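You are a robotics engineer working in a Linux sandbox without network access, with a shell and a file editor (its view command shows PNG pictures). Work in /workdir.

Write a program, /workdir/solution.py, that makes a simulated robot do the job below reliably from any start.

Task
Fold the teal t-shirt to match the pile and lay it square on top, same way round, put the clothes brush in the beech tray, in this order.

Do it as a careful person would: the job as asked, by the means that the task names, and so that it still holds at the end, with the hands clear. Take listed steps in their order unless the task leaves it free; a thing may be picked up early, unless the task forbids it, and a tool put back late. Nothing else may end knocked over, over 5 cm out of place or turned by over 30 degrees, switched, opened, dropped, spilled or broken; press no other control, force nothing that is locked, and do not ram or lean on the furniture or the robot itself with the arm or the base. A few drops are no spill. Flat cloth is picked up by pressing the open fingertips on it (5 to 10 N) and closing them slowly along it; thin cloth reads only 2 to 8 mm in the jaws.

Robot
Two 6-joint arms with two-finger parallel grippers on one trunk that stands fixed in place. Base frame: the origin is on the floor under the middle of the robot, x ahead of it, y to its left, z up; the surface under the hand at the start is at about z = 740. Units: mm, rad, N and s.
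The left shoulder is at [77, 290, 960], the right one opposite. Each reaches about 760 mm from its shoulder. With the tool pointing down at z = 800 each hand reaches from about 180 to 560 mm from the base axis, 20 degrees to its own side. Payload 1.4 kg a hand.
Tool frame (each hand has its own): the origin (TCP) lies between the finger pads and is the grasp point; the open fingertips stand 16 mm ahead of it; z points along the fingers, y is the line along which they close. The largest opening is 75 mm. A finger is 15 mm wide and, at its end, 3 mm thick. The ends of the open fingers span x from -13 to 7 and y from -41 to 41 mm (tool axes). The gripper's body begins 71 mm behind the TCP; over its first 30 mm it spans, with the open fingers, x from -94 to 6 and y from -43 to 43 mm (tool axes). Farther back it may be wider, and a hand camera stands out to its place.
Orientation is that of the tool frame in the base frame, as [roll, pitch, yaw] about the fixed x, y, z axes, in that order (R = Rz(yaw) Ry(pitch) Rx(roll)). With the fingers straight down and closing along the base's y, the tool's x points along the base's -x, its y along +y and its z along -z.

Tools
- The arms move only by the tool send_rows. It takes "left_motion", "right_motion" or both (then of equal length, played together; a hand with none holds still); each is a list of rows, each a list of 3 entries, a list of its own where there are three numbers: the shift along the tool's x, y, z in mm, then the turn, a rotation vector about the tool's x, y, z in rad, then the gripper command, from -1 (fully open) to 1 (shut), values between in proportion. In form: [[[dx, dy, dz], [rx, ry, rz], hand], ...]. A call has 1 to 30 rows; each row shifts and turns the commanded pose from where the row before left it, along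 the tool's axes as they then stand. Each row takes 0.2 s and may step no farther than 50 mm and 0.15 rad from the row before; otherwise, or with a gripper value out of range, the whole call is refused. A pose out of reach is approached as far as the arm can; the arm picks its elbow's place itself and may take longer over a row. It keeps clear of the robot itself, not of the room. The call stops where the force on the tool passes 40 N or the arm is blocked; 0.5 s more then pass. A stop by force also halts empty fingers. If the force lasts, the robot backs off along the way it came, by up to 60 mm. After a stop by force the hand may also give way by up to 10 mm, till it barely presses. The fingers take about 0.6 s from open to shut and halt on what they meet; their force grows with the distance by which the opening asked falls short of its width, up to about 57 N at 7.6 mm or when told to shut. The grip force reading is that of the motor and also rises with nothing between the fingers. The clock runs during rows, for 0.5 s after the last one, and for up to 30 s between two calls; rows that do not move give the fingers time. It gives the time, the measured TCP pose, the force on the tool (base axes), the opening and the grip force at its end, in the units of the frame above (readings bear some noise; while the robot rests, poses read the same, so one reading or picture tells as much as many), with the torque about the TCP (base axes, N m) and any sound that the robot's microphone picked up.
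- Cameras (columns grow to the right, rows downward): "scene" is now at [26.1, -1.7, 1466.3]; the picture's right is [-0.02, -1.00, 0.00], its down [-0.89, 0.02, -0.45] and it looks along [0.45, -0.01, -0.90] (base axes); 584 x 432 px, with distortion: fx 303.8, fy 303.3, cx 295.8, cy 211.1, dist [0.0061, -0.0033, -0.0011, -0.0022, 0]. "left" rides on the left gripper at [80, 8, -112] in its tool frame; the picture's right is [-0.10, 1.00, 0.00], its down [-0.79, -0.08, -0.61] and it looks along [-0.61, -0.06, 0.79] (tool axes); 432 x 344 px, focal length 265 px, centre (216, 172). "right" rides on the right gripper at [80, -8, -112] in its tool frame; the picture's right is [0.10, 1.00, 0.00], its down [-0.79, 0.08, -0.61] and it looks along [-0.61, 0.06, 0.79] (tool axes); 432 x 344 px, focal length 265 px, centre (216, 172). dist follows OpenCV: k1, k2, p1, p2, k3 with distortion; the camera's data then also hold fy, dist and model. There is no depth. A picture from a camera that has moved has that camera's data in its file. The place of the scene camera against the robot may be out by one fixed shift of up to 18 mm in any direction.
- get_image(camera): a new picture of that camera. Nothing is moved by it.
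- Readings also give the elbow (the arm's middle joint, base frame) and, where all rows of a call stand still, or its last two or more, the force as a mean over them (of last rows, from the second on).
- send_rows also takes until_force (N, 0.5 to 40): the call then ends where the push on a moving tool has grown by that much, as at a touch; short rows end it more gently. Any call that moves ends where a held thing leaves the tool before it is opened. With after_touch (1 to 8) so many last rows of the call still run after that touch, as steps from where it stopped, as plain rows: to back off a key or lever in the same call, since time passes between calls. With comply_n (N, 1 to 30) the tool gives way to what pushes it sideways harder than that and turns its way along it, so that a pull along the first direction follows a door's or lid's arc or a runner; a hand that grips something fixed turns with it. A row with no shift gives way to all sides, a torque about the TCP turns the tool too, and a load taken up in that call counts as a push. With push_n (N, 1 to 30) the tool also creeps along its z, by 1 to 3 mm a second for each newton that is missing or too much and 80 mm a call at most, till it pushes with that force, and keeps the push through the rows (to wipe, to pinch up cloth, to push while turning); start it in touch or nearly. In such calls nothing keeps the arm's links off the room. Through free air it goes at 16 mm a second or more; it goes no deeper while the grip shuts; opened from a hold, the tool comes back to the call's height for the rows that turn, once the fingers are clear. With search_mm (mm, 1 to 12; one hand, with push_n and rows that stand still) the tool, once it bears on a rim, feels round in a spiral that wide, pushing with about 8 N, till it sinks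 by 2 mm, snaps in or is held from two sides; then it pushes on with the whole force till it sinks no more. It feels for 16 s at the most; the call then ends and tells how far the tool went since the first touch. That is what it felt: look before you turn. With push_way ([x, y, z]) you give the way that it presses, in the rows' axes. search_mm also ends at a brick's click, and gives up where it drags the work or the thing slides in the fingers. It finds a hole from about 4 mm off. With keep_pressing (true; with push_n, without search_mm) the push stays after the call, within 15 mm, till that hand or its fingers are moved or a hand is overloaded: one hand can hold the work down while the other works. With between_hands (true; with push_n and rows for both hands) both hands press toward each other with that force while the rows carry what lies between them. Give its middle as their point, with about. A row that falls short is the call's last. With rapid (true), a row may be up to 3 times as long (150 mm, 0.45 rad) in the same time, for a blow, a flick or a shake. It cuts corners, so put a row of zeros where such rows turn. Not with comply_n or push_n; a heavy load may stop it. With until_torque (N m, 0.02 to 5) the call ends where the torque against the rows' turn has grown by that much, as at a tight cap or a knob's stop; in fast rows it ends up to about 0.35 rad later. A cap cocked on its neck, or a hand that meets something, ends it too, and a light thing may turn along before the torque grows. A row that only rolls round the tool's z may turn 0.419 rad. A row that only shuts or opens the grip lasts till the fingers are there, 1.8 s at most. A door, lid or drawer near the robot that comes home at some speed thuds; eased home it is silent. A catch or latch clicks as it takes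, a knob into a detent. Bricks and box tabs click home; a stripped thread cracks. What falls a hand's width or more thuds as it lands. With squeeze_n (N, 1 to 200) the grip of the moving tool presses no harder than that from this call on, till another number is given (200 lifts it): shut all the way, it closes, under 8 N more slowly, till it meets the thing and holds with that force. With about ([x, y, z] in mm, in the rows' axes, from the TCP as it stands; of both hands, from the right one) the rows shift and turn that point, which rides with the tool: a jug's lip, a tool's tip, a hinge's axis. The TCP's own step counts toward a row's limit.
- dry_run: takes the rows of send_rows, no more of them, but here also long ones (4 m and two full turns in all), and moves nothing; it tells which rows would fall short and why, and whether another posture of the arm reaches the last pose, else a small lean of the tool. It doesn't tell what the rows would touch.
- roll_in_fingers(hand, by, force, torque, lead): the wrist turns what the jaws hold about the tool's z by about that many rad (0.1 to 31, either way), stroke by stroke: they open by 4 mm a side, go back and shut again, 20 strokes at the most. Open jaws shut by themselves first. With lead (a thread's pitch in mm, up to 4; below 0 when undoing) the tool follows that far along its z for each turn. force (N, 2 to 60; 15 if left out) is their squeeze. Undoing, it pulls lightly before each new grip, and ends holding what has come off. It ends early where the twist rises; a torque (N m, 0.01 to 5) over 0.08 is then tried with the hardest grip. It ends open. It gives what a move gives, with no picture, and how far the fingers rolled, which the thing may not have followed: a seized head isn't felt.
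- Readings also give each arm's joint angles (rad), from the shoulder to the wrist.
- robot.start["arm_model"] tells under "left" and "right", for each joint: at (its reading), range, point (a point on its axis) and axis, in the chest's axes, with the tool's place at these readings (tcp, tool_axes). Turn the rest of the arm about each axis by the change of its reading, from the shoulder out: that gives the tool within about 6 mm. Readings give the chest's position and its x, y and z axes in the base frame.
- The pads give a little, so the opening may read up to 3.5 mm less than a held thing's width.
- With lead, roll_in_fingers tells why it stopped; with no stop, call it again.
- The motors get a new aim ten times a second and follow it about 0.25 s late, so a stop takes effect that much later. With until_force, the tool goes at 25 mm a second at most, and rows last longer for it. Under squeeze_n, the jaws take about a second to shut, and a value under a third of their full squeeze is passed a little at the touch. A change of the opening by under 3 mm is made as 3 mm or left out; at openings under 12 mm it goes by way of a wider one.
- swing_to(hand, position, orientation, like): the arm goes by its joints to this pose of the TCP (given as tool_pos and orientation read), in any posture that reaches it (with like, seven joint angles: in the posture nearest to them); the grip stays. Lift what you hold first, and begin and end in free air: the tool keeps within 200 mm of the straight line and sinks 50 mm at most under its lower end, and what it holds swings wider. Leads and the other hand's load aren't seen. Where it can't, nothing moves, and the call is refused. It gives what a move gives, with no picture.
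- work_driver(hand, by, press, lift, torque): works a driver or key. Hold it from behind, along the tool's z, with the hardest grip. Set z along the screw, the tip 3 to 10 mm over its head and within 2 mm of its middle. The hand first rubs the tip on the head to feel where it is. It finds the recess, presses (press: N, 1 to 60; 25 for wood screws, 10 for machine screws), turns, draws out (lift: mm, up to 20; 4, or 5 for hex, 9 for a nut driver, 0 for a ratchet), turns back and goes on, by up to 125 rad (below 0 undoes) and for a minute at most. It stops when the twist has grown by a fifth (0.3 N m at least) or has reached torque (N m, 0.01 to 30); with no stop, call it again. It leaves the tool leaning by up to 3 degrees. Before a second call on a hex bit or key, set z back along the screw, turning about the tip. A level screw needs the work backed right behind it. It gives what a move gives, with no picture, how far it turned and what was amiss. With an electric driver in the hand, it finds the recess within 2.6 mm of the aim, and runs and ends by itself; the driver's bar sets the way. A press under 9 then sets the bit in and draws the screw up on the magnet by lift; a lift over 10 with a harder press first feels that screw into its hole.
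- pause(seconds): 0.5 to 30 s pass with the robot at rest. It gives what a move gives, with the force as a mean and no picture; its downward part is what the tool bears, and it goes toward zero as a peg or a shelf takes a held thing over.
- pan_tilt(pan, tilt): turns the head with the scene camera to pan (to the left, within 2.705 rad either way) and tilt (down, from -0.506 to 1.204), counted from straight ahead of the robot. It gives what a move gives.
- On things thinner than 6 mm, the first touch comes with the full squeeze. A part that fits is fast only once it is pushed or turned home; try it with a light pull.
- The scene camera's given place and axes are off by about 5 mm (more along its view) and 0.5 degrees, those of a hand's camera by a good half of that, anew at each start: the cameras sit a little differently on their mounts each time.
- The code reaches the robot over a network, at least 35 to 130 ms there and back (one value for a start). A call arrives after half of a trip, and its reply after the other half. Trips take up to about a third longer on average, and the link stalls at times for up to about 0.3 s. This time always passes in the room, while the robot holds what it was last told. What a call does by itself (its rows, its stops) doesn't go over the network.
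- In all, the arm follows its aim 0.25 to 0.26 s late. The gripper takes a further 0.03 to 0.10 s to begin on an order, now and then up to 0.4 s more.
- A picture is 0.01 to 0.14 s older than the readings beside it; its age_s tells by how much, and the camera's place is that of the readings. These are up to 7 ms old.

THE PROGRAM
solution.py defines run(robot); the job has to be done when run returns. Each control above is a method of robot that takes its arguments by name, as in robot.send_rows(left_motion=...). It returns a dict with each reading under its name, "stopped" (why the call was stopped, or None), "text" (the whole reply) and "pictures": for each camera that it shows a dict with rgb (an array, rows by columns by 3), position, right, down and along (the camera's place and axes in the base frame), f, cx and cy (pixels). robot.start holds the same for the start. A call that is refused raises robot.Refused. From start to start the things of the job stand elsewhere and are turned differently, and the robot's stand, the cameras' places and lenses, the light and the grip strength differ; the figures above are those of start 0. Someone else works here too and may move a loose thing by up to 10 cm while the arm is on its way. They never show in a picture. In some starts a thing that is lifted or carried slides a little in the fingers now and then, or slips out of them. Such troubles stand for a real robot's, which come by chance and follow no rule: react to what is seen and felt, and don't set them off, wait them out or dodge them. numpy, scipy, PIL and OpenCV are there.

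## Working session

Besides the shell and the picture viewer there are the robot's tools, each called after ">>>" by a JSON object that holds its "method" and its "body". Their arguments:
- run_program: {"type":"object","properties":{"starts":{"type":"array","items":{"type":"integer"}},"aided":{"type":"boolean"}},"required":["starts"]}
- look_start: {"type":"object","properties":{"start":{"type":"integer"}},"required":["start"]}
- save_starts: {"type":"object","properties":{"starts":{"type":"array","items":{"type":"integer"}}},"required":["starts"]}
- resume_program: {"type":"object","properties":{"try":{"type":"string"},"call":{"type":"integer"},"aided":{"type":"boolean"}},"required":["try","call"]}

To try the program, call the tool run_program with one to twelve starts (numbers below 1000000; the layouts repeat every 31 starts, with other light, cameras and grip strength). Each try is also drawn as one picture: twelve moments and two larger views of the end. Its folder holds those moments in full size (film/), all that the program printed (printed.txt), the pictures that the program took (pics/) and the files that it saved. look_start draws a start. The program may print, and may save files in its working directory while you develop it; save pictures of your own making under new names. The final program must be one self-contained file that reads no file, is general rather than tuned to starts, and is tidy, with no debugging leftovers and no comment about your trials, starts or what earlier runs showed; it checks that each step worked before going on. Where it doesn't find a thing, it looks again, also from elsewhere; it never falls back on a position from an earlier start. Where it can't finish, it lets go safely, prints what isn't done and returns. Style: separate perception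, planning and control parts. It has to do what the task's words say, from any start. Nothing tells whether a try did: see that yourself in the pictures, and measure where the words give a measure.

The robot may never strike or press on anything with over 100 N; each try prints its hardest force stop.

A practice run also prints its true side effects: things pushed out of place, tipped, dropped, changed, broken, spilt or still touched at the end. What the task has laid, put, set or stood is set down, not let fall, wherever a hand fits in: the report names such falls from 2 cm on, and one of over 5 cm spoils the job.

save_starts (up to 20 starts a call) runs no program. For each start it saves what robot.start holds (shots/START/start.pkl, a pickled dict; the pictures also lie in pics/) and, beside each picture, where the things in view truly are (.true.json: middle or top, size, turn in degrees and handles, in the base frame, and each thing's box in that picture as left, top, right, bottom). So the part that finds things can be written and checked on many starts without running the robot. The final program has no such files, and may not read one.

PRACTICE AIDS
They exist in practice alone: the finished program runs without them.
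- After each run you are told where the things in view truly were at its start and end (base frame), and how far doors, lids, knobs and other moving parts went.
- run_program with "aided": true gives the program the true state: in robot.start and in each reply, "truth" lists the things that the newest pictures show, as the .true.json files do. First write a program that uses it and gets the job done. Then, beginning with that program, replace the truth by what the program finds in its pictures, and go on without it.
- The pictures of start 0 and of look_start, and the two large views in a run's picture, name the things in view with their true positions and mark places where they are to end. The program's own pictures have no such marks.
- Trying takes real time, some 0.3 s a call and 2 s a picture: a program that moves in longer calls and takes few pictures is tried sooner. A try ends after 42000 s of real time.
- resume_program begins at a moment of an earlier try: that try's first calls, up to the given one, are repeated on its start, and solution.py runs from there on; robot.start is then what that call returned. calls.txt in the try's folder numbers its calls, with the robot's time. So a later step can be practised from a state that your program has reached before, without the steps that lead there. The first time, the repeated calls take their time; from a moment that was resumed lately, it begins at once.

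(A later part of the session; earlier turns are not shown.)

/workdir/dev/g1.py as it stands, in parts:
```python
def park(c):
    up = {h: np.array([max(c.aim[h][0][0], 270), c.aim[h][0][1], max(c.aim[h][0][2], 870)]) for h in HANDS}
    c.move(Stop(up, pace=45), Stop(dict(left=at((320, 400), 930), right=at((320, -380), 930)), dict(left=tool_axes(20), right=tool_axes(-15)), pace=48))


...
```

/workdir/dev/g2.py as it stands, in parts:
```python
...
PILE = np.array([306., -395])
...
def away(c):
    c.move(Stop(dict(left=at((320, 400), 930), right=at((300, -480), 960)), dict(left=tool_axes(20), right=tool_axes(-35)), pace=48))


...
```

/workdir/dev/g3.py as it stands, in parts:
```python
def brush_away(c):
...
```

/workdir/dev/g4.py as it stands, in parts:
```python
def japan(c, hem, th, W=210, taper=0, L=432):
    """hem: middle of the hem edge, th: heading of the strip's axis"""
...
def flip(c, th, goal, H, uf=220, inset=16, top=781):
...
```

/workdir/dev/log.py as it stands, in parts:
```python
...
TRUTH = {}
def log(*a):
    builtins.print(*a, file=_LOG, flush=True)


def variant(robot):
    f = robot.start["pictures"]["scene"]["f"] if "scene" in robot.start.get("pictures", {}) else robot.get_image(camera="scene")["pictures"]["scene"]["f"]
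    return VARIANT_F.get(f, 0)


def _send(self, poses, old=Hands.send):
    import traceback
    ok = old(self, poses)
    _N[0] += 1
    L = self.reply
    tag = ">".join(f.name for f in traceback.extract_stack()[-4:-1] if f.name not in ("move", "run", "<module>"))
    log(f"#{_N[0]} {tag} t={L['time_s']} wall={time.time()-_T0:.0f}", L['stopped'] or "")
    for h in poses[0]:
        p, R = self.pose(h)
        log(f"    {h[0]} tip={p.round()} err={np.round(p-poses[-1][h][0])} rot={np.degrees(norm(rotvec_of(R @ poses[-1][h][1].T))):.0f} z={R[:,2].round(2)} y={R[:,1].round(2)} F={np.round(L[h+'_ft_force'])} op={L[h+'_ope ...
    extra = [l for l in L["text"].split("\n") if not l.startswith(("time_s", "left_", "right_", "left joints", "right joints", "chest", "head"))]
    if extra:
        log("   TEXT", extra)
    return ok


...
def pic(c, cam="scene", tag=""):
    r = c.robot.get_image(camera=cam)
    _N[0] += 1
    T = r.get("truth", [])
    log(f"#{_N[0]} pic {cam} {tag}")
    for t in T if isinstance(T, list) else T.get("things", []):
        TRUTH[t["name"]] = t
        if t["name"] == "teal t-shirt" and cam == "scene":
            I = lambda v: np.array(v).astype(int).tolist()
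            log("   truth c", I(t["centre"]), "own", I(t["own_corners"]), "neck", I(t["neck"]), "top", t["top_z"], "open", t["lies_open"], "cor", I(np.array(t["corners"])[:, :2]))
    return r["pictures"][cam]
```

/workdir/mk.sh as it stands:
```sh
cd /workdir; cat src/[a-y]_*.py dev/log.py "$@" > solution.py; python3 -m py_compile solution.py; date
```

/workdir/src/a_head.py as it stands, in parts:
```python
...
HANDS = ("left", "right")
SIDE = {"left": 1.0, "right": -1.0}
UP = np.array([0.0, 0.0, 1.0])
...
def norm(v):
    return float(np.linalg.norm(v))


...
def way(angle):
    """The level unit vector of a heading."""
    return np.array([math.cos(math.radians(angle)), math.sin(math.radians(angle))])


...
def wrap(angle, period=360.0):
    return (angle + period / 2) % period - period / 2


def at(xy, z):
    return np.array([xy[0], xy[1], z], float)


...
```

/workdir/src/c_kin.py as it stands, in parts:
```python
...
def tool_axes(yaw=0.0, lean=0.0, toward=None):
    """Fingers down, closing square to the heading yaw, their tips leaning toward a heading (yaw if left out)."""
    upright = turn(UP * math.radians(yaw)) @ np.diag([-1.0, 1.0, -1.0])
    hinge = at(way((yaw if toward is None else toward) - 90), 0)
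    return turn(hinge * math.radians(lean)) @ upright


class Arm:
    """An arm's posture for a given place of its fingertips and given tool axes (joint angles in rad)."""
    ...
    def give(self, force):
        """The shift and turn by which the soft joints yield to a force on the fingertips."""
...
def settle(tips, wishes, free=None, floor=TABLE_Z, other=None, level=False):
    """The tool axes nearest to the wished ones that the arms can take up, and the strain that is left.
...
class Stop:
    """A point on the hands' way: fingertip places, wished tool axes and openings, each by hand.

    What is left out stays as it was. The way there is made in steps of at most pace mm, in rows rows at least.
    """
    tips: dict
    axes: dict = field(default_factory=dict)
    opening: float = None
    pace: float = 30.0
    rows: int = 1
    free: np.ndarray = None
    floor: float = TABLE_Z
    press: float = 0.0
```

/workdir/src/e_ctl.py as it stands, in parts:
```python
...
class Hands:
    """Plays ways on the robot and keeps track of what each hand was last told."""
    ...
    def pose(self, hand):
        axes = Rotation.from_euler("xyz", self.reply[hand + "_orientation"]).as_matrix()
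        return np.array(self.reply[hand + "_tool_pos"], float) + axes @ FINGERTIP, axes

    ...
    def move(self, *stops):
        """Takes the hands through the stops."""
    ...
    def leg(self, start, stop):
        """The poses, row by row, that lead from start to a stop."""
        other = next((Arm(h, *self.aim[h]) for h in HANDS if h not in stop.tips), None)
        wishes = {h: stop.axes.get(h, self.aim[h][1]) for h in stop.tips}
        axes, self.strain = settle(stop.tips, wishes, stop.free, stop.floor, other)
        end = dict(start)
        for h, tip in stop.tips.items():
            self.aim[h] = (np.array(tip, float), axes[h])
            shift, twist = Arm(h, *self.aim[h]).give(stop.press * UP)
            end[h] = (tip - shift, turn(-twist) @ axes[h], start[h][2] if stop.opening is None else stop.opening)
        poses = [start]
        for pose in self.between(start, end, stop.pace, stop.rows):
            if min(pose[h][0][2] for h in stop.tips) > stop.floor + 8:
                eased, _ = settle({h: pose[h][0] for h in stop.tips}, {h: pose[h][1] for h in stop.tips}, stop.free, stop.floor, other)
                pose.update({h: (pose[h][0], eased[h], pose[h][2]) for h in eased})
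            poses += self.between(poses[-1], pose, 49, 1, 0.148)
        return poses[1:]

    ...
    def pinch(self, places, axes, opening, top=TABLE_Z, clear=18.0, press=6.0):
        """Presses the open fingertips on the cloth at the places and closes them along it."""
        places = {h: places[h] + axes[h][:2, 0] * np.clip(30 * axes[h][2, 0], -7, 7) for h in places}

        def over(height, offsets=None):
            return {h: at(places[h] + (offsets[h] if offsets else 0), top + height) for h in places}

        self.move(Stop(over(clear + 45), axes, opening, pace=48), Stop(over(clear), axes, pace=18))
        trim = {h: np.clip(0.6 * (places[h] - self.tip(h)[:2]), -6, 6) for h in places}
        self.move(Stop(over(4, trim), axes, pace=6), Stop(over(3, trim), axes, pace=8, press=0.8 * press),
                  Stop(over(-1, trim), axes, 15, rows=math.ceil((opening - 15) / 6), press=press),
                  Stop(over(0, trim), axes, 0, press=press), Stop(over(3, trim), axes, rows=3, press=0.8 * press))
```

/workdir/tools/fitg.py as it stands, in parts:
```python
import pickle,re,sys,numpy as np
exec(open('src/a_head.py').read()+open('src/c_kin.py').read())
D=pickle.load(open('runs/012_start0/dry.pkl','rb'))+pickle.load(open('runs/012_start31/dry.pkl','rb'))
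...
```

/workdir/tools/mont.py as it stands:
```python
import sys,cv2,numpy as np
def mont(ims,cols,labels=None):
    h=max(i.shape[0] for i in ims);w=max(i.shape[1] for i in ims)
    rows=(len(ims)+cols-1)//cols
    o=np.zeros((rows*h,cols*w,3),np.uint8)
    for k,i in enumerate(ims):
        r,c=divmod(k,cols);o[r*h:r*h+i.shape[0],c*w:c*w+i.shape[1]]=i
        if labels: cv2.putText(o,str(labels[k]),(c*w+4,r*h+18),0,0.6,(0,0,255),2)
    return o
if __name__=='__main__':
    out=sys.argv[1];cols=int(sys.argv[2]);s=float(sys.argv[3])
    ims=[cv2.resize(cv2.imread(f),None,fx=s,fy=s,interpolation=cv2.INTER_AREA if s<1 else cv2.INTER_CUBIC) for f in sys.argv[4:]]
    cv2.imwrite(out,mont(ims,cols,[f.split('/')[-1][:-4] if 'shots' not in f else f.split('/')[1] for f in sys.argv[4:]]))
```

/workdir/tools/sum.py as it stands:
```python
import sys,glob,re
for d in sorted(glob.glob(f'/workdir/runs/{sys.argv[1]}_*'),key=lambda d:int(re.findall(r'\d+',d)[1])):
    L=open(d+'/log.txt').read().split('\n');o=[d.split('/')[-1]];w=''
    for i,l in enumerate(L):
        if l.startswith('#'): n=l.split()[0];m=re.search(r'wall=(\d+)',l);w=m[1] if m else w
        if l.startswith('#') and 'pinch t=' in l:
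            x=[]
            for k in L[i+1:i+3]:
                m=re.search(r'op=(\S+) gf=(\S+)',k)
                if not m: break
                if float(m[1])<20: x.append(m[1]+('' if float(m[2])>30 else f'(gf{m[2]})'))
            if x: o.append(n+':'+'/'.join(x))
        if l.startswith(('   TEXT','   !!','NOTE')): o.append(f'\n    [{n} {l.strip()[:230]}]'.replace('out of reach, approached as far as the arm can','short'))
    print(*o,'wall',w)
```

View /workdir/v/a.png

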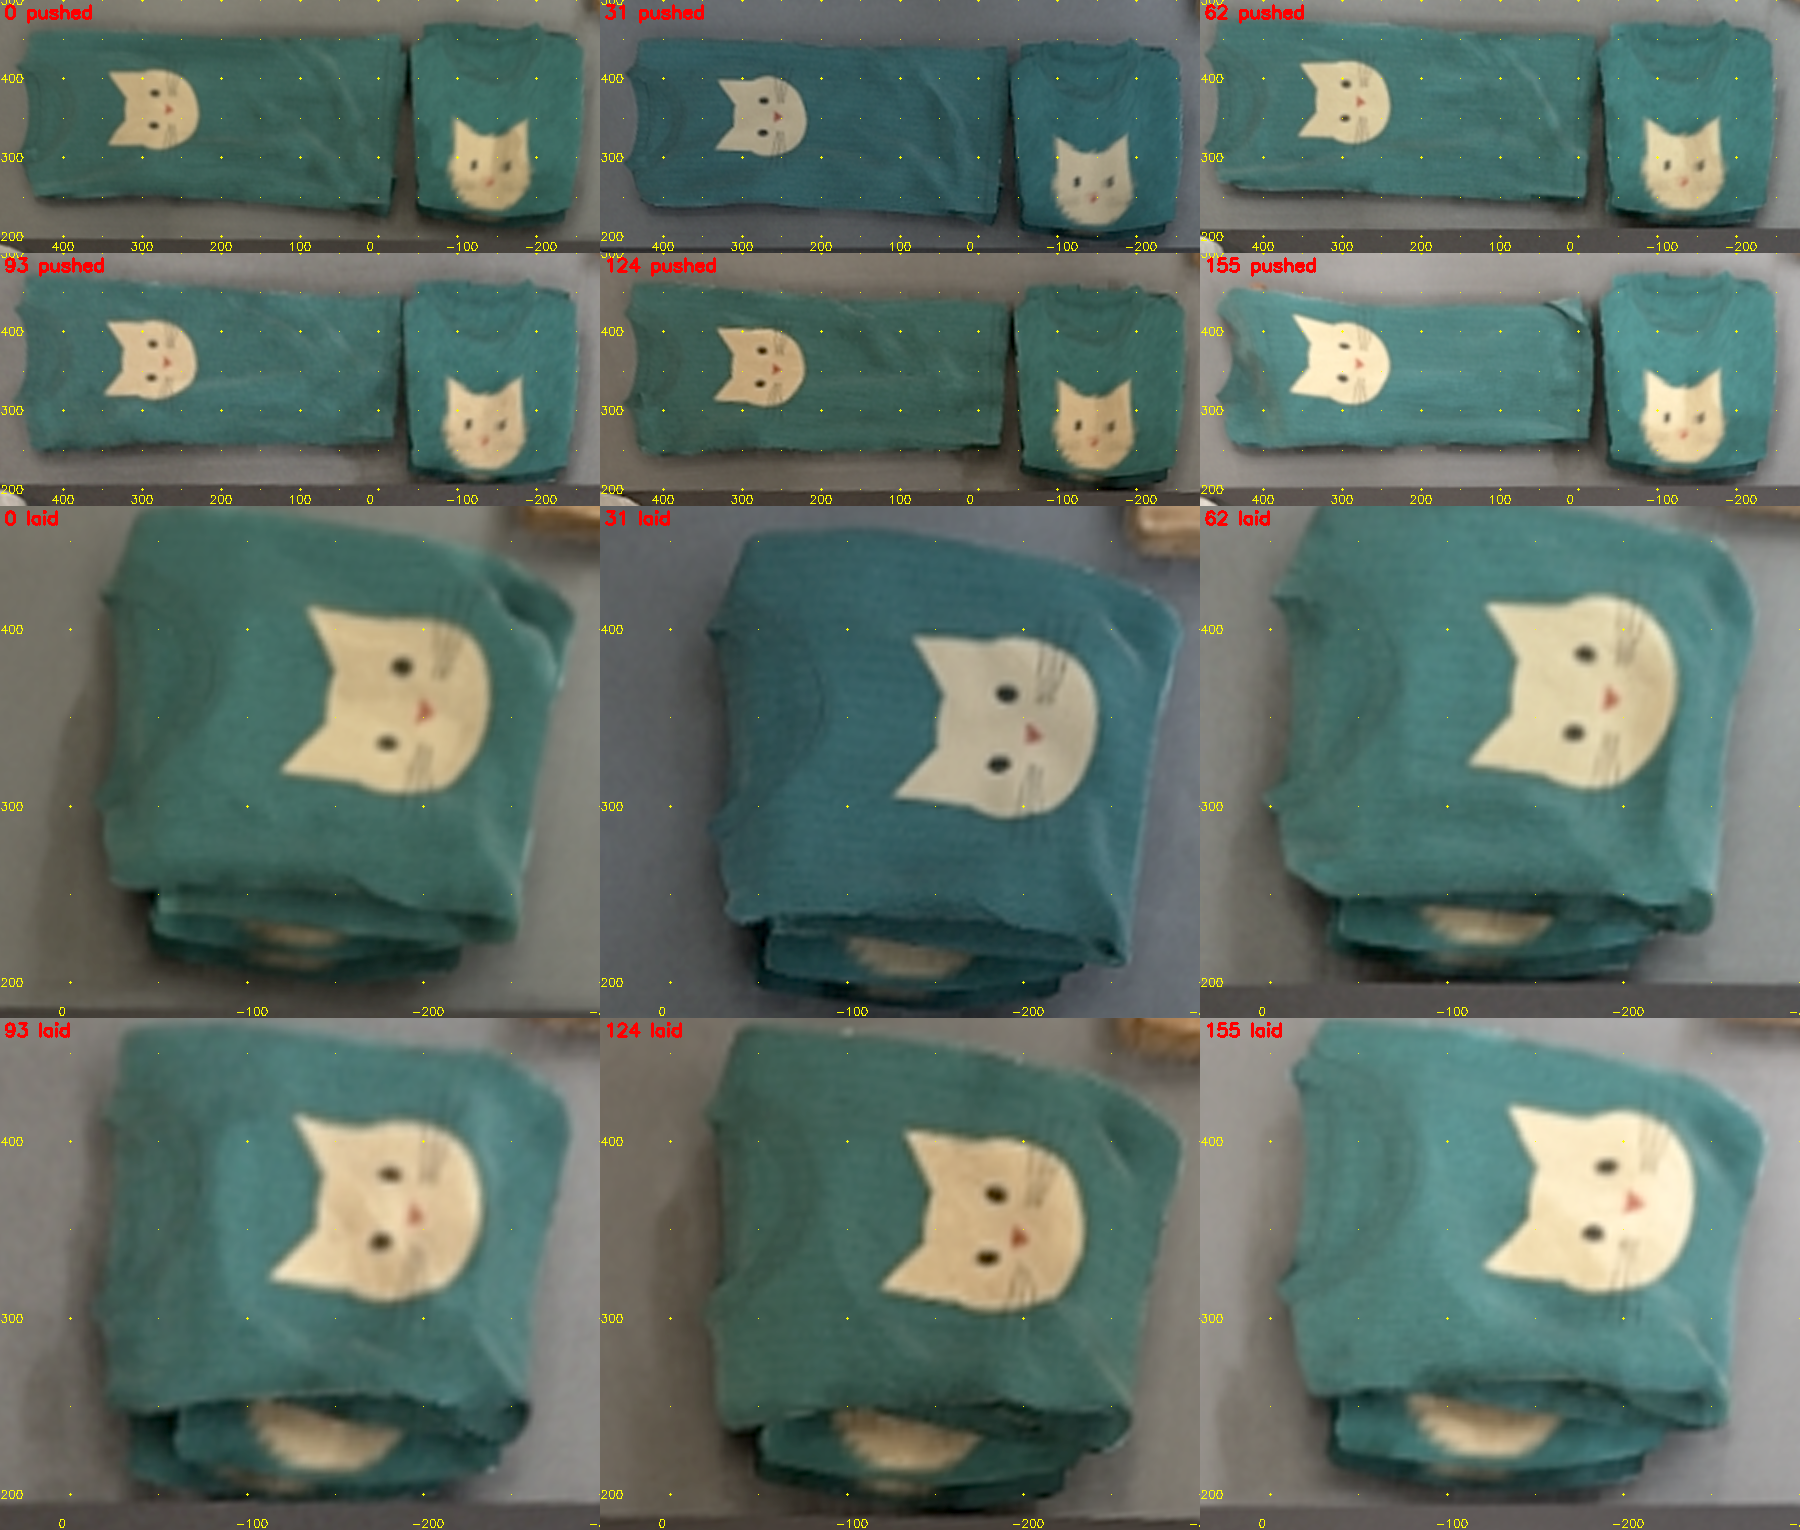

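```bash
cd /workdir
for k in 0 31 93; do grep -A1 "push t=" runs/020_start$k/log.txt | cut -c1-170; done; sed -n '/^#22/,/laid/p' runs/020_start124/log.txt | cut -c1-150; python3 - <<'E'
import sys,glob,cv2
sys.path.insert(0,'tools')
from mont import mont
F=[sorted(glob.glob(f'runs/020_start{k}/pics/*right.png'))[-1] for k in (0,31,62,93,124,155)]
cv2.imwrite('v/a.png',mont([cv2.imread(f) for f in F],3,F))
E
```

```text
#17 push t=58.0 wall=552 
    r tip=[ 294. -544.  756.] err=[ 3. -0.  4.] rot=1 z=[-0.01 -0.24 -0.97] y=[ 1.   -0.1   0.01] F=[-0. -0.  0.] op=74.8 gf=0
#18 push t=63.3 wall=561 stopped in row 23 (right hand): the force on the tool passed its limit at 40 N (the readings are from after the stop); the commanded pose is now 
    r tip=[ 315. -272.  754.] err=[  7. -29.   3.] rot=2 z=[ 0.04  0.14 -0.99] y=[ 0.99 -0.11  0.02] F=[-0.  0.  0.] op=74.8 gf=0
--
#19 push t=64.3 wall=563 
    r tip=[ 316. -254.  754.] err=[  8. -10.   3.] rot=2 z=[ 0.04  0.14 -0.99] y=[ 0.99 -0.11  0.03] F=[-0. -3.  7.] op=74.8 gf=0
--
#20 push t=66.1 wall=565 
    r tip=[ 300. -278.  878.] err=[-4. -1. -2.] rot=1 z=[ 0.   0.1 -1. ] y=[ 0.99 -0.1  -0.01] F=[ 0. -0. -2.] op=74.8 gf=0
#17 push t=56.9 wall=531 
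    r tip=[ 292. -543.  755.] err=[2. 1. 3.] rot=1 z=[-0.01 -0.24 -0.97] y=[ 1.   -0.09  0.01] F=[-0.  1.  0.] op=75.1 gf=0
#18 push t=62.1 wall=545 
    r tip=[ 307. -249.  748.] err=[-1. -5. -3.] rot=1 z=[ 0.01  0.16 -0.99] y=[ 0.99 -0.11 -0.01] F=[ 2. -1. -2.] op=75.1 gf=0
#19 push t=63.8 wall=549 
    r tip=[ 303. -276.  877.] err=[-1.  1. -3.] rot=1 z=[-0.    0.09 -1.  ] y=[ 0.99 -0.1  -0.01] F=[ 1. -1. -2.] op=75.1 gf=0
#17 push t=56.9 wall=533 
    r tip=[ 293. -544.  755.] err=[2. 0. 3.] rot=1 z=[-0.01 -0.24 -0.97] y=[ 1.   -0.1   0.01] F=[-0.  1.  1.] op=74.5 gf=0
#18 push t=62.1 wall=546 
    r tip=[ 307. -247.  747.] err=[-1. -4. -4.] rot=1 z=[ 0.01  0.16 -0.99] y=[ 0.99 -0.11 -0.01] F=[ 1. -1. -1.] op=74.5 gf=0
#19 push t=64.1 wall=550 
    r tip=[ 304. -276.  877.] err=[-0.  1. -3.] rot=1 z=[-0.    0.09 -1.  ] y=[ 0.99 -0.11 -0.01] F=[-0. -1. -1.] op=74.5 gf=0
#22 grab>pinch t=72.8 wall=578 
    l tip=[253. 193. 769.] err=[ 2. -0. -1.] rot=1 z=[-0.1  -0.23 -0.97] y=[-0.62  0.78 -0.12] F=[1. 0. 1.] op=41.7 gf=0
    r tip=[425. 203. 781.] err=[-1.  5. 11.] rot=1 z=[ 0.31  0.42 -0.85] y=[-0.67  0.73  0.12] F=[0. 2. 1.] op=42.0 gf=0
#23 grab>pinch t=77.4 wall=653 
    l tip=[254. 193. 742.] err=[ 4. -4.  1.] rot=2 z=[-0.12 -0.23 -0.97] y=[-0.63  0.77 -0.1 ] F=[ 2. -1.  0.] op=2.8 gf=51
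    r tip=[422. 207. 753.] err=[ 6. 28. 39.] rot=6 z=[ 0.29  0.43 -0.86] y=[-0.67  0.73  0.14] F=[-4. -6.  5.] op=3.6 gf=53
#24 flip t=85.1 wall=792 
    l tip=[ 234. -245.  809.] err=[5. 2. 6.] rot=1 z=[-0.14 -0.32 -0.94] y=[-0.58  0.79 -0.18] F=[-4.  9.  1.] op=2.8 gf=50
    r tip=[ 399. -251.  806.] err=[-0.  6.  3.] rot=1 z=[ 0.31  0.42 -0.85] y=[-0.65  0.75  0.13] F=[0. 1. 1.] op=3.6 gf=52
#25 flip t=92.8 wall=921 
    l tip=[ 211. -229.  868.] err=[ 1. -1. -8.] rot=0 z=[-0.2  -0.33 -0.92] y=[-0.57  0.8  -0.17] F=[ 2. -5.  0.] op=31.6 gf=0
    r tip=[ 416. -238.  870.] err=[-4.  1. -6.] rot=1 z=[ 0.33  0.35 -0.88] y=[-0.65  0.76  0.07] F=[-1.  1. -2.] op=32.5 gf=0
#26 flip>park t=96.7 wall=924 
    l tip=[318. 396. 927.] err=[-2. -4. -3.] rot=0 z=[ 0.01 -0.   -1.  ] y=[-0.34  0.94 -0.01] F=[-3. -1. -0.] op=31.6 gf=0
    r tip=[ 318. -376.  930.] err=[-2.  4.  0.] rot=1 z=[ 0.  0. -1.] y=[0.25 0.97 0.  ] F=[-2.  2. -1.] op=32.5 gf=0
#27 pic scene laid
```

View /workdir/v/a.png

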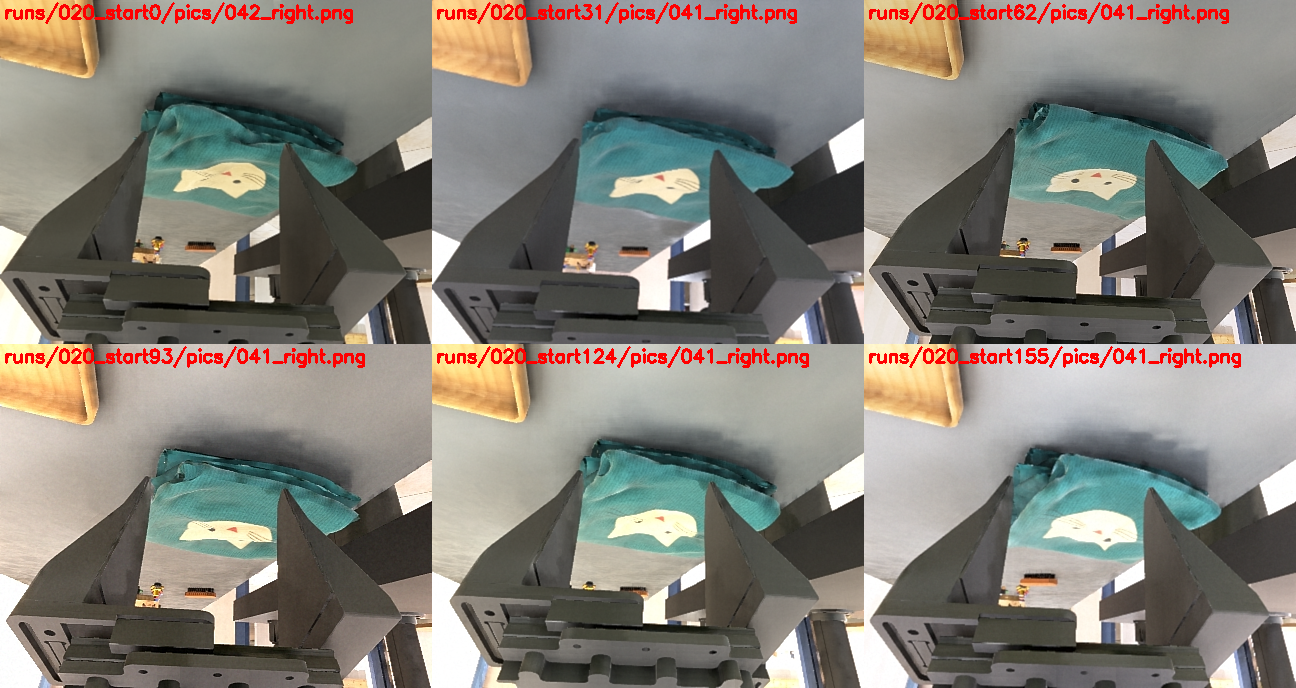

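```bash
cd /workdir && python3 - <<'E'
s=open('src/c_kin.py').read()
s=s.replace("""    What is left out stays as it was. The way there is made in steps of at most pace mm, in rows rows at least.
""","""    What is left out stays as it was. The way there is made in steps of at most pace mm, in rows rows at least.
    loads are the forces (N) that the fingertips are to bear there.
""").replace("    press: float = 0.0\n","    loads: dict = field(default_factory=dict)\n")
open('src/c_kin.py','w').write(s)
s=open('src/e_ctl.py').read()
s=s.replace("give(stop.press * UP)","give(stop.loads.get(h, np.zeros(3)))")
a=s.index("        self.move(Stop(over(4, trim)")
s=s[:a]+'''        firm, light = ({h: part * press * UP for h in places} for part in (1.0, 0.8))
        self.move(Stop(over(4, trim), axes, pace=6), Stop(over(3, trim), axes, pace=8, loads=light),
                  Stop(over(-1, trim), axes, 15, rows=math.ceil((opening - 15) / 6), loads=firm),
                  Stop(over(0, trim), axes, 0, loads=firm), Stop(over(3, trim), axes, rows=3, loads=light))
'''
open('src/e_ctl.py','w').write(s)
s=open('dev/log.py').read()
s=s.replace('"chest", "head"))','"chest", "head", "stops so far"))')
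s=s.replace("""        TRUTH[t["name"]] = t
""","""        TRUTH[t["name"] + ("2" if t["name"].startswith("folded") and t["centre"][2] < 760 else "")] = t
        if t["name"].startswith("folded") and cam == "scene":
            log("   truth pile", t["centre"], t["yaw"] + 90)
""")
open('dev/log.py','w').write(s)
E
cat > dev/e15.py <<'E'


def push(c, a, b, yaw=0):
    side = np.sign(b[1] - a[1])
    n = way(yaw + 90 * side)
    S = lambda xy, z, lean, **k: Stop({"right": at(xy, z)}, {"right": tool_axes(yaw - 90 * side, lean, yaw + 90 * side)}, 75, **k)
    l0, l1 = (-14, 2) if side > 0 else (8, 8)
    c.move(S(a - 150 * n, 870, l0, pace=48), S(a - 150 * n, 780, l0, pace=30), S(a - 150 * n, 756, l0, pace=8))
    c.move(S(a - 115 * n, 757, l1, pace=10), S(a - 70 * n, 757, 7, pace=12), S(b - 112 * n, 758, 7, pace=16))
    c.move(S(b - 145 * n, 762, 7, pace=15), S(b - 150 * n, 860, 3, pace=40))


def clamp(c, poses, force=5):
    def S(pose, gap, z, f=0, **k):
        xy, psi = np.array(pose[:2]), pose[2]
        n = way(psi + 90)
        W = dict(left=tool_axes(-90, 35), right=tool_axes(psi, 5, psi + 90))
        tips = {h: at(xy + SIDE[h] * (107.5 + gap + np.abs(at(n, 0) @ W[h]) @ [10, 3, 0]) * n, z) for h in HANDS}
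        W.update(settle({"left": tips["left"]}, W, at(n, 0), other=Arm("right", tips["right"], W["right"]))[0])
        return Stop(tips, W, 0, loads={h: SIDE[h] * f * at(n, 0) for h in HANDS}, **k)

    a, b = poses[0], poses[-1]
    c.move(S(a, 22, 850, pace=48), S(a, 22, 780, pace=30), S(a, 22, 756, pace=8))
    P = np.array(poses, float)
    s = np.r_[0, np.cumsum(np.linalg.norm(np.diff(P, axis=0) * [1, 1, 2], axis=1))]
    Q = PchipInterpolator(s, P)(np.linspace(0, s[-1], int(s[-1] / 14) + 2)[1:])
    c.move(S(a, 0, 756, pace=8), S(a, 0, 756, force, pace=6))
    c.move(*[S(q, 0, 757, force, pace=30) for q in Q])
    c.move(S(b, 0, 757, pace=8), S(b, 18, 760, pace=10), S(b, 25, 860, pace=35))
    park(c)


def pile_pose():
    t = TRUTH["folded teal t-shirt"]
    return np.array([*t["centre"][:2], wrap(t["yaw"] + 90)])


def run(robot):
    v = variant(robot)
    log("variant", v)
    c = Hands(robot)
    cx, psi = [(320, 85), (345, 80), (385, 88), (345, 92)][v % 4]
    work, u = np.array([cx, -175.]), way(psi)
    try:
        park(c)
        brush_away(c)
        japan(c, work + 137 * u - 8 * way(psi - 90), psi - 2, 216, 30)
        push(c, PILE, np.array([312., -255]), -4)
        park(c)
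        TRUTH["folded teal t-shirt"] = dict(centre=[312, -255], yaw=-90)
        pic(c, tag="pushed")
        clamp(c, [pile_pose(), (*(work - 40 * u - (10, 0)), psi - 15), (*work, psi)])
        TRUTH["folded teal t-shirt"] = dict(centre=work, yaw=psi - 90)
        pic(c, tag="turned")
        p = pile_pose()
        flip(c, p[2], p[:2] - 108 * way(p[2]), 125)
        clamp(c, [pile_pose(), (320, -200, 45), (306, -260, 0)])
        TRUTH["folded teal t-shirt"] = dict(centre=[306, -260], yaw=-90)
        pic(c, tag="back")
        push(c, pile_pose()[:2], PILE)
        away(c)
        pic(c, tag="end")
    except Trouble:
        pic(c, tag="abort")
E
sh mk.sh dev/g1.py dev/g2.py dev/g3.py dev/g4.py dev/e15.py; for k in 0 31 62 93; do python3 tools/fake.py $k | grep -E "!!|Error|end|line"; done; python3 tools/fake.py 0 | grep -A2 -E "clamp t|grab" | cut -c1-110
```

```text
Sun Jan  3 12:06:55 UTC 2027
#45 pic scene end
#45 pic scene end
   !! PLATE call 29 left 9 [296. 192. 732.]
#45 pic scene end
   !! GAP call 29 9 [242. 181. 737.] [412. 167. 704.]
   !! GAP call 30 14 [242. 180. 746.] [415. 171. 724.]
#45 pic scene end
#22 clamp t=68.8 wall=1 
    l tip=[ 312. -117.  756.] err=[ 0.  0. -0.] rot=0 z=[-0.   -0.57 -0.82] y=[ 1. -0.  0.] F=[-0. -0. -0.] op
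    r tip=[ 312. -387.  756.] err=[0. 0. 0.] rot=0 z=[-0.    0.09 -1.  ] y=[0.   1.   0.09] F=[-0.  0. -0.] op
#23 clamp t=71.0 wall=1 
    l tip=[ 313. -163.  771.] err=[ 0.  0. -0.] rot=0 z=[ 0.01 -0.64 -0.77] y=[ 1.   -0.03  0.03] F=[-0. -0. -
    r tip=[ 308. -350.  756.] err=[0. 0. 0.] rot=0 z=[-0.02  0.14 -0.99] y=[-0.    0.99  0.14] F=[-0.  0. -0.]
#24 clamp t=75.6 wall=1 
    l tip=[ 236. -170.  763.] err=[ 0.  0. -0.] rot=0 z=[-0.05 -0.58 -0.81] y=[ 1.   -0.01 -0.05] F=[-0. -0. -
    r tip=[ 403. -186.  753.] err=[0. 0. 0.] rot=0 z=[-0.18 -0.01 -0.98] y=[-0.98  0.09  0.18] F=[-0.  0. -0.]
#25 clamp t=78.4 wall=1 
    l tip=[ 184. -163.  860.] err=[ 0.  0. -0.] rot=0 z=[-0.1  -0.59 -0.8 ] y=[ 0.99 -0.04 -0.09] F=[-0. -0. -
    r tip=[ 455. -187.  860.] err=[0. 0. 0.] rot=0 z=[-0.09  0.01 -1.  ] y=[-0.99  0.09  0.09] F=[-0.  0. -0.]
--
#28 grab>pinch t=86.6 wall=1 
    l tip=[259. 189. 770.] err=[ 0.  0. -0.] rot=0 z=[-0.09 -0.15 -0.98] y=[-0.56  0.82 -0.07] F=[-0. -0. -0.]
    r tip=[444. 174. 770.] err=[0. 0. 0.] rot=0 z=[ 0.3   0.35 -0.89] y=[-0.67  0.74  0.07] F=[-0.  0. -0.] op
#29 grab>pinch t=90.8 wall=1 
    l tip=[259. 193. 742.] err=[ 0.  0. -0.] rot=0 z=[-0.1  -0.13 -0.99] y=[-0.57  0.82 -0.05] F=[-0. -0. -0.]
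    r tip=[432. 158. 716.] err=[0. 0. 0.] rot=0 z=[ 0.25  0.3  -0.92] y=[-0.67  0.74  0.06] F=[-0.  0. -0.] op
--
#35 clamp t=110.0 wall=4 
    l tip=[ 187. -163.  756.] err=[ 0.  0. -0.] rot=0 z=[-0.34 -0.63 -0.7 ] y=[ 0.94 -0.21 -0.26] F=[-0. -0. -
    r tip=[ 452. -187.  756.] err=[-0.  0.  0.] rot=0 z=[-0.09  0.01 -1.  ] y=[-0.99  0.09  0.09] F=[-0.  0. -
#36 clamp t=112.4 wall=4 
    l tip=[ 236. -170.  762.] err=[ 0.  0. -0.] rot=0 z=[-0.05 -0.58 -0.81] y=[ 1.   -0.01 -0.05] F=[-0. -0. -
    r tip=[ 403. -187.  752.] err=[-0.  0.  0.] rot=0 z=[-0.18 -0.01 -0.98] y=[-0.98  0.09  0.18] F=[-0.  0. -
#37 clamp t=115.8 wall=4 
    l tip=[ 307. -168.  773.] err=[-0.  0. -0.] rot=0 z=[ 0.01 -0.64 -0.77] y=[ 1.   -0.03  0.03] F=[-0. -0. -
    r tip=[ 301. -355.  757.] err=[-0.  0.  0.] rot=0 z=[-0.02  0.14 -0.99] y=[-0.    0.99  0.14] F=[-0.  0. -
#38 clamp t=118.2 wall=4 
    l tip=[ 306. -119.  860.] err=[-0.  0. -0.] rot=0 z=[ 0.   -0.57 -0.82] y=[1. 0. 0.] F=[-0. -0. -0.] op=3 
    r tip=[ 306. -395.  860.] err=[-0.  0.  0.] rot=0 z=[-0.    0.09 -1.  ] y=[-0.    1.    0.09] F=[-0.  0. -
```

```bash
cd /workdir && sed -i 's/def clamp(c, poses, force=5)/def clamp(c, poses, force=4)/' dev/e15.py; sh mk.sh dev/g1.py dev/g2.py dev/g3.py dev/g4.py dev/e15.py
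```

```text
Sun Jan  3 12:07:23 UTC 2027
```

>>> {"method": "run_program", "body": {"starts": [0,31,62,93], "aided": true}}

```text
start 0: the program ran to its end; ended at 145 s after 45 calls; force stops 0; side effects: none; picture: runs/021_start0/film.png
truly, at the start (base frame, mm): teal t-shirt middle [384.0, 37.0, 747.0], its own corners (two of the hem, then the upper outer ends) [[220.0, 198.0, 742.0], [202.0, -86.0, 742.0], [418.0, -202.0, 743.0], [496.0, 262.0, 743.0]], the middle of its top edge [573.0, 9.0, 746.0], 67% lying open; clothes brush middle [303.0, 333.0, 756.0], turned 114.0 degrees; tee tray top [519.0, -367.0, 745.0], turned -95.0 degrees; folded teal t-shirt middle [306.0, -395.0, 771.0], turned -91.0 degrees; folded teal t-shirt middle [303.0, -392.0, 750.0], turned -93.0 degrees
truly, at the end (base frame, mm): teal t-shirt middle [362.0, -382.0, 794.0], its own corners (two of the hem, then the upper outer ends) [[435.0, -334.0, 742.0], [430.0, -381.0, 771.0], [404.0, -345.0, 787.0], [407.0, -386.0, 805.0]], the middle of its top edge [455.0, -351.0, 769.0], 26% lying open; clothes brush middle [262.0, 558.0, 756.0], turned 113.0 degrees; tee tray top [519.0, -367.0, 745.0], turned -95.0 degrees; folded teal t-shirt middle [293.0, -392.0, 771.0], turned -87.0 degrees; folded teal t-shirt middle [285.0, -397.0, 750.0], turned -101.0 degrees; wheel knob middle [420.0, 530.0, 749.0], turned -90.0 degrees; yellow slider middle [422.0, 602.0, 757.0], turned -102.0 degrees; beech tray middle [519.0, -367.0, 752.0], turned -95.0 degrees; red slider middle [422.0, 685.0, 757.0], turned -82.0 degrees; blue slider middle [422.0, 768.0, 757.0], turned -85.0 degrees; treat wheel middle [520.0, 730.0, 749.0], turned -90.0 degrees

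start 31: the program ran to its end; ended at 145 s after 45 calls; force stops 0; side effects: none; picture: runs/021_start31/film.png
truly, at the start (base frame, mm): teal t-shirt middle [384.0, 37.0, 747.0], its own corners (two of the hem, then the upper outer ends) [[220.0, 198.0, 742.0], [202.0, -86.0, 742.0], [418.0, -202.0, 743.0], [496.0, 262.0, 743.0]], the middle of its top edge [573.0, 9.0, 746.0], 67% lying open; clothes brush middle [303.0, 333.0, 756.0], turned 114.0 degrees; tee tray top [519.0, -367.0, 745.0], turned -95.0 degrees; folded teal t-shirt middle [306.0, -395.0, 771.0], turned -91.0 degrees; folded teal t-shirt middle [303.0, -392.0, 750.0], turned -93.0 degrees; beech tray middle [519.0, -367.0, 752.0], turned -95.0 degrees
truly, at the end (base frame, mm): teal t-shirt middle [362.0, -385.0, 788.0], its own corners (two of the hem, then the upper outer ends) [[434.0, -352.0, 768.0], [439.0, -448.0, 765.0], [420.0, -339.0, 787.0], [437.0, -401.0, 782.0]], the middle of its top edge [480.0, -369.0, 767.0], 29% lying open; clothes brush middle [258.0, 560.0, 756.0], turned 114.0 degrees; tee tray top [519.0, -367.0, 745.0], turned -95.0 degrees; folded teal t-shirt middle [303.0, -396.0, 771.0], turned -83.0 degrees; folded teal t-shirt middle [293.0, -393.0, 750.0], turned -97.0 degrees; wheel knob middle [420.0, 530.0, 749.0], turned -90.0 degrees; yellow slider middle [422.0, 602.0, 757.0], turned -102.0 degrees; beech tray middle [519.0, -367.0, 752.0], turned -95.0 degrees; red slider middle [422.0, 685.0, 757.0], turned -82.0 degrees; blue slider middle [422.0, 768.0, 757.0], turned -85.0 degrees; treat wheel middle [520.0, 730.0, 749.0], turned -90.0 degrees

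start 62: the program ran to its end; ended at 147 s after 45 calls; force stops 0; side effects: tee pile was pushed out of place; picture: runs/021_start62/film.png
truly, at the start (base frame, mm): teal t-shirt middle [384.0, 37.0, 747.0], its own corners (two of the hem, then the upper outer ends) [[220.0, 198.0, 742.0], [202.0, -86.0, 742.0], [418.0, -202.0, 743.0], [496.0, 262.0, 743.0]], the middle of its top edge [573.0, 9.0, 746.0], 67% lying open; clothes brush middle [303.0, 333.0, 756.0], turned 114.0 degrees; tee tray top [519.0, -367.0, 745.0], turned -95.0 degrees; folded teal t-shirt middle [306.0, -395.0, 771.0], turned -91.0 degrees; folded teal t-shirt middle [303.0, -392.0, 750.0], turned -93.0 degrees; beech tray middle [519.0, -367.0, 752.0], turned -95.0 degrees; wheel knob middle [420.0, 530.0, 749.0], turned -90.0 degrees
truly, at the end (base frame, mm): teal t-shirt middle [360.0, -385.0, 787.0], its own corners (two of the hem, then the upper outer ends) [[410.0, -335.0, 755.0], [438.0, -419.0, 750.0], [403.0, -327.0, 779.0], [432.0, -399.0, 771.0]], the middle of its top edge [473.0, -356.0, 742.0], 29% lying open; clothes brush middle [261.0, 561.0, 756.0], turned 114.0 degrees; tee tray top [241.0, -553.0, 745.0], turned 177.0 degrees; folded teal t-shirt middle [288.0, -408.0, 774.0], turned -75.0 degrees; beech tray middle [241.0, -553.0, 752.0], turned 177.0 degrees; folded teal t-shirt middle [226.0, -373.0, 750.0], turned -114.0 degrees; wheel knob middle [420.0, 530.0, 749.0], turned -90.0 degrees; yellow slider middle [422.0, 602.0, 757.0], turned -102.0 degrees; red slider middle [422.0, 685.0, 757.0], turned -82.0 degrees; blue slider middle [422.0, 768.0, 757.0], turned -85.0 degrees; treat wheel middle [520.0, 730.0, 749.0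], turned -90.0 degrees

start 93: the program ran to its end; ended at 144 s after 45 calls; force stops 0; side effects: tee pile was pushed out of place; picture: runs/021_start93/film.png
truly, at the start (base frame, mm): teal t-shirt middle [384.0, 37.0, 747.0], its own corners (two of the hem, then the upper outer ends) [[220.0, 198.0, 742.0], [202.0, -86.0, 742.0], [418.0, -202.0, 743.0], [496.0, 262.0, 743.0]], the middle of its top edge [573.0, 9.0, 746.0], 67% lying open; clothes brush middle [303.0, 333.0, 756.0], turned 114.0 degrees; tee tray top [519.0, -367.0, 745.0], turned -95.0 degrees; folded teal t-shirt middle [306.0, -395.0, 771.0], turned -91.0 degrees; folded teal t-shirt middle [303.0, -392.0, 750.0], turned -93.0 degrees; beech tray middle [519.0, -367.0, 752.0], turned -95.0 degrees
truly, at the end (base frame, mm): teal t-shirt middle [324.0, -382.0, 792.0], its own corners (two of the hem, then the upper outer ends) [[393.0, -337.0, 790.0], [411.0, -396.0, 782.0], [397.0, -362.0, 788.0], [387.0, -411.0, 797.0]], the middle of its top edge [440.0, -386.0, 742.0], 28% lying open; clothes brush middle [256.0, 549.0, 756.0], turned 114.0 degrees; tee tray top [519.0, -367.0, 745.0], turned -95.0 degrees; folded teal t-shirt middle [280.0, -386.0, 771.0], turned -94.0 degrees; wheel knob middle [420.0, 530.0, 749.0], turned -90.0 degrees; folded teal t-shirt middle [238.0, -350.0, 750.0], turned -129.0 degrees; yellow slider middle [422.0, 602.0, 757.0], turned -102.0 degrees; beech tray middle [519.0, -367.0, 752.0], turned -95.0 degrees; red slider middle [422.0, 685.0, 757.0], turned -82.0 degrees; blue slider middle [422.0, 768.0, 757.0], turned -85.0 degrees; treat wheel middle [520.0, 730.0, 749.0], turned -90.0 degrees
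```

```bash
cd /workdir; python3 tools/sum.py 021 | cut -c1-260; for d in runs/021*; do grep -E "pic scene|truth pile" $d/log.txt | tr -d '\n' | sed 's/truth pile//g; s/pic scene//g; s/\.0//g'; echo; done; python3 tools/raw.py 021 turned:180,540,-360,40,775 laid:180,540,-360,40,795 end:150,480,-590,-190,795 -w 440
```

```text
021_start0 #6:2.0 #9:2.7 
    [#27 NOTE strip 83.3 [332.  -13.5] 184 221] #29:3.1/2.0 wall 549
021_start31 #6:2.7 #9:2.4 
    [#27 NOTE strip 80.0 [370.5 -45. ] 199 213] #29:2.7/3.0 
    [#29 !! strain 0.05 {'left': [227.0, -267.0, 803.0], 'right': [394.0, -315.0, 803.0]}] 
    [#31 !! strain 0.03 {'left': [227.0, -267.0, 805.0], 'right': [394.0, -315.0, 805.0]}] wall 607
021_start62 #6:2.6 #9:2.6 
    [#27 NOTE strip 87.2 [388. -41.] 191 212] #29:2.9/3.2 wall 629
021_start93 #6:2.2 #9:2.5 
    [#27 NOTE strip 92.2 [342. -36.] 190 210] #29:2.9/1.8 wall 543
#16  strip    [306, -395, 771] -1    [303, -392, 750] -3#21  pushed    [312, -261, 771] 1    [309, -268, 750] -1#27  turned    [311, -237, 750] 27    [319, -186, 771] 75#34  laid    [299, -243, 771] 63    [311, -240, 750] 26#40  back    [291, -259, 771] 8    [286, -275, 750] -13#45  end    [293, -392, 771] 3    [285, -397, 750] -11
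#16  strip    [306, -395, 771] -1    [303, -392, 750] -3#21  pushed    [311, -260, 771] 2    [309, -267, 750] 0#27  turned    [320, -247, 750] 20    [340, -187, 771] 74#34  laid    [322, -241, 771] 75    [320, -248, 750] 20#40  back    [304, -254, 771] 6    [296, -259, 750] -12#45  end    [303, -396, 771] 7    [293, -393, 750] -7
#16  strip    [306, -395, 771] -1    [303, -392, 750] -3#21  pushed    [311, -261, 771] 2    [309, -269, 750] 0#27  turned    [324, -262, 750] 10    [381, -200, 771] 78#34  laid    [371, -262, 771] 73    [324, -262, 750] 10#40  back    [317, -251, 771] 9    [263, -213, 750] -33#45  end    [288, -408, 774] 15    [226, -373, 750] -24
#16  strip    [306, -395, 771] -1    [303, -392, 750] -3#21  pushed    [311, -259, 771] 2    [309, -267, 750] 0#27  turned    [320, -260, 750] 19    [345, -193, 771] 87#34  laid    [320, -260, 750] 19    [346, -233, 771] 87#40  back    [316, -252, 771] 9    [269, -236, 750] -30#45  end    [280, -386, 771] -4    [238, -350, 750] -39
```

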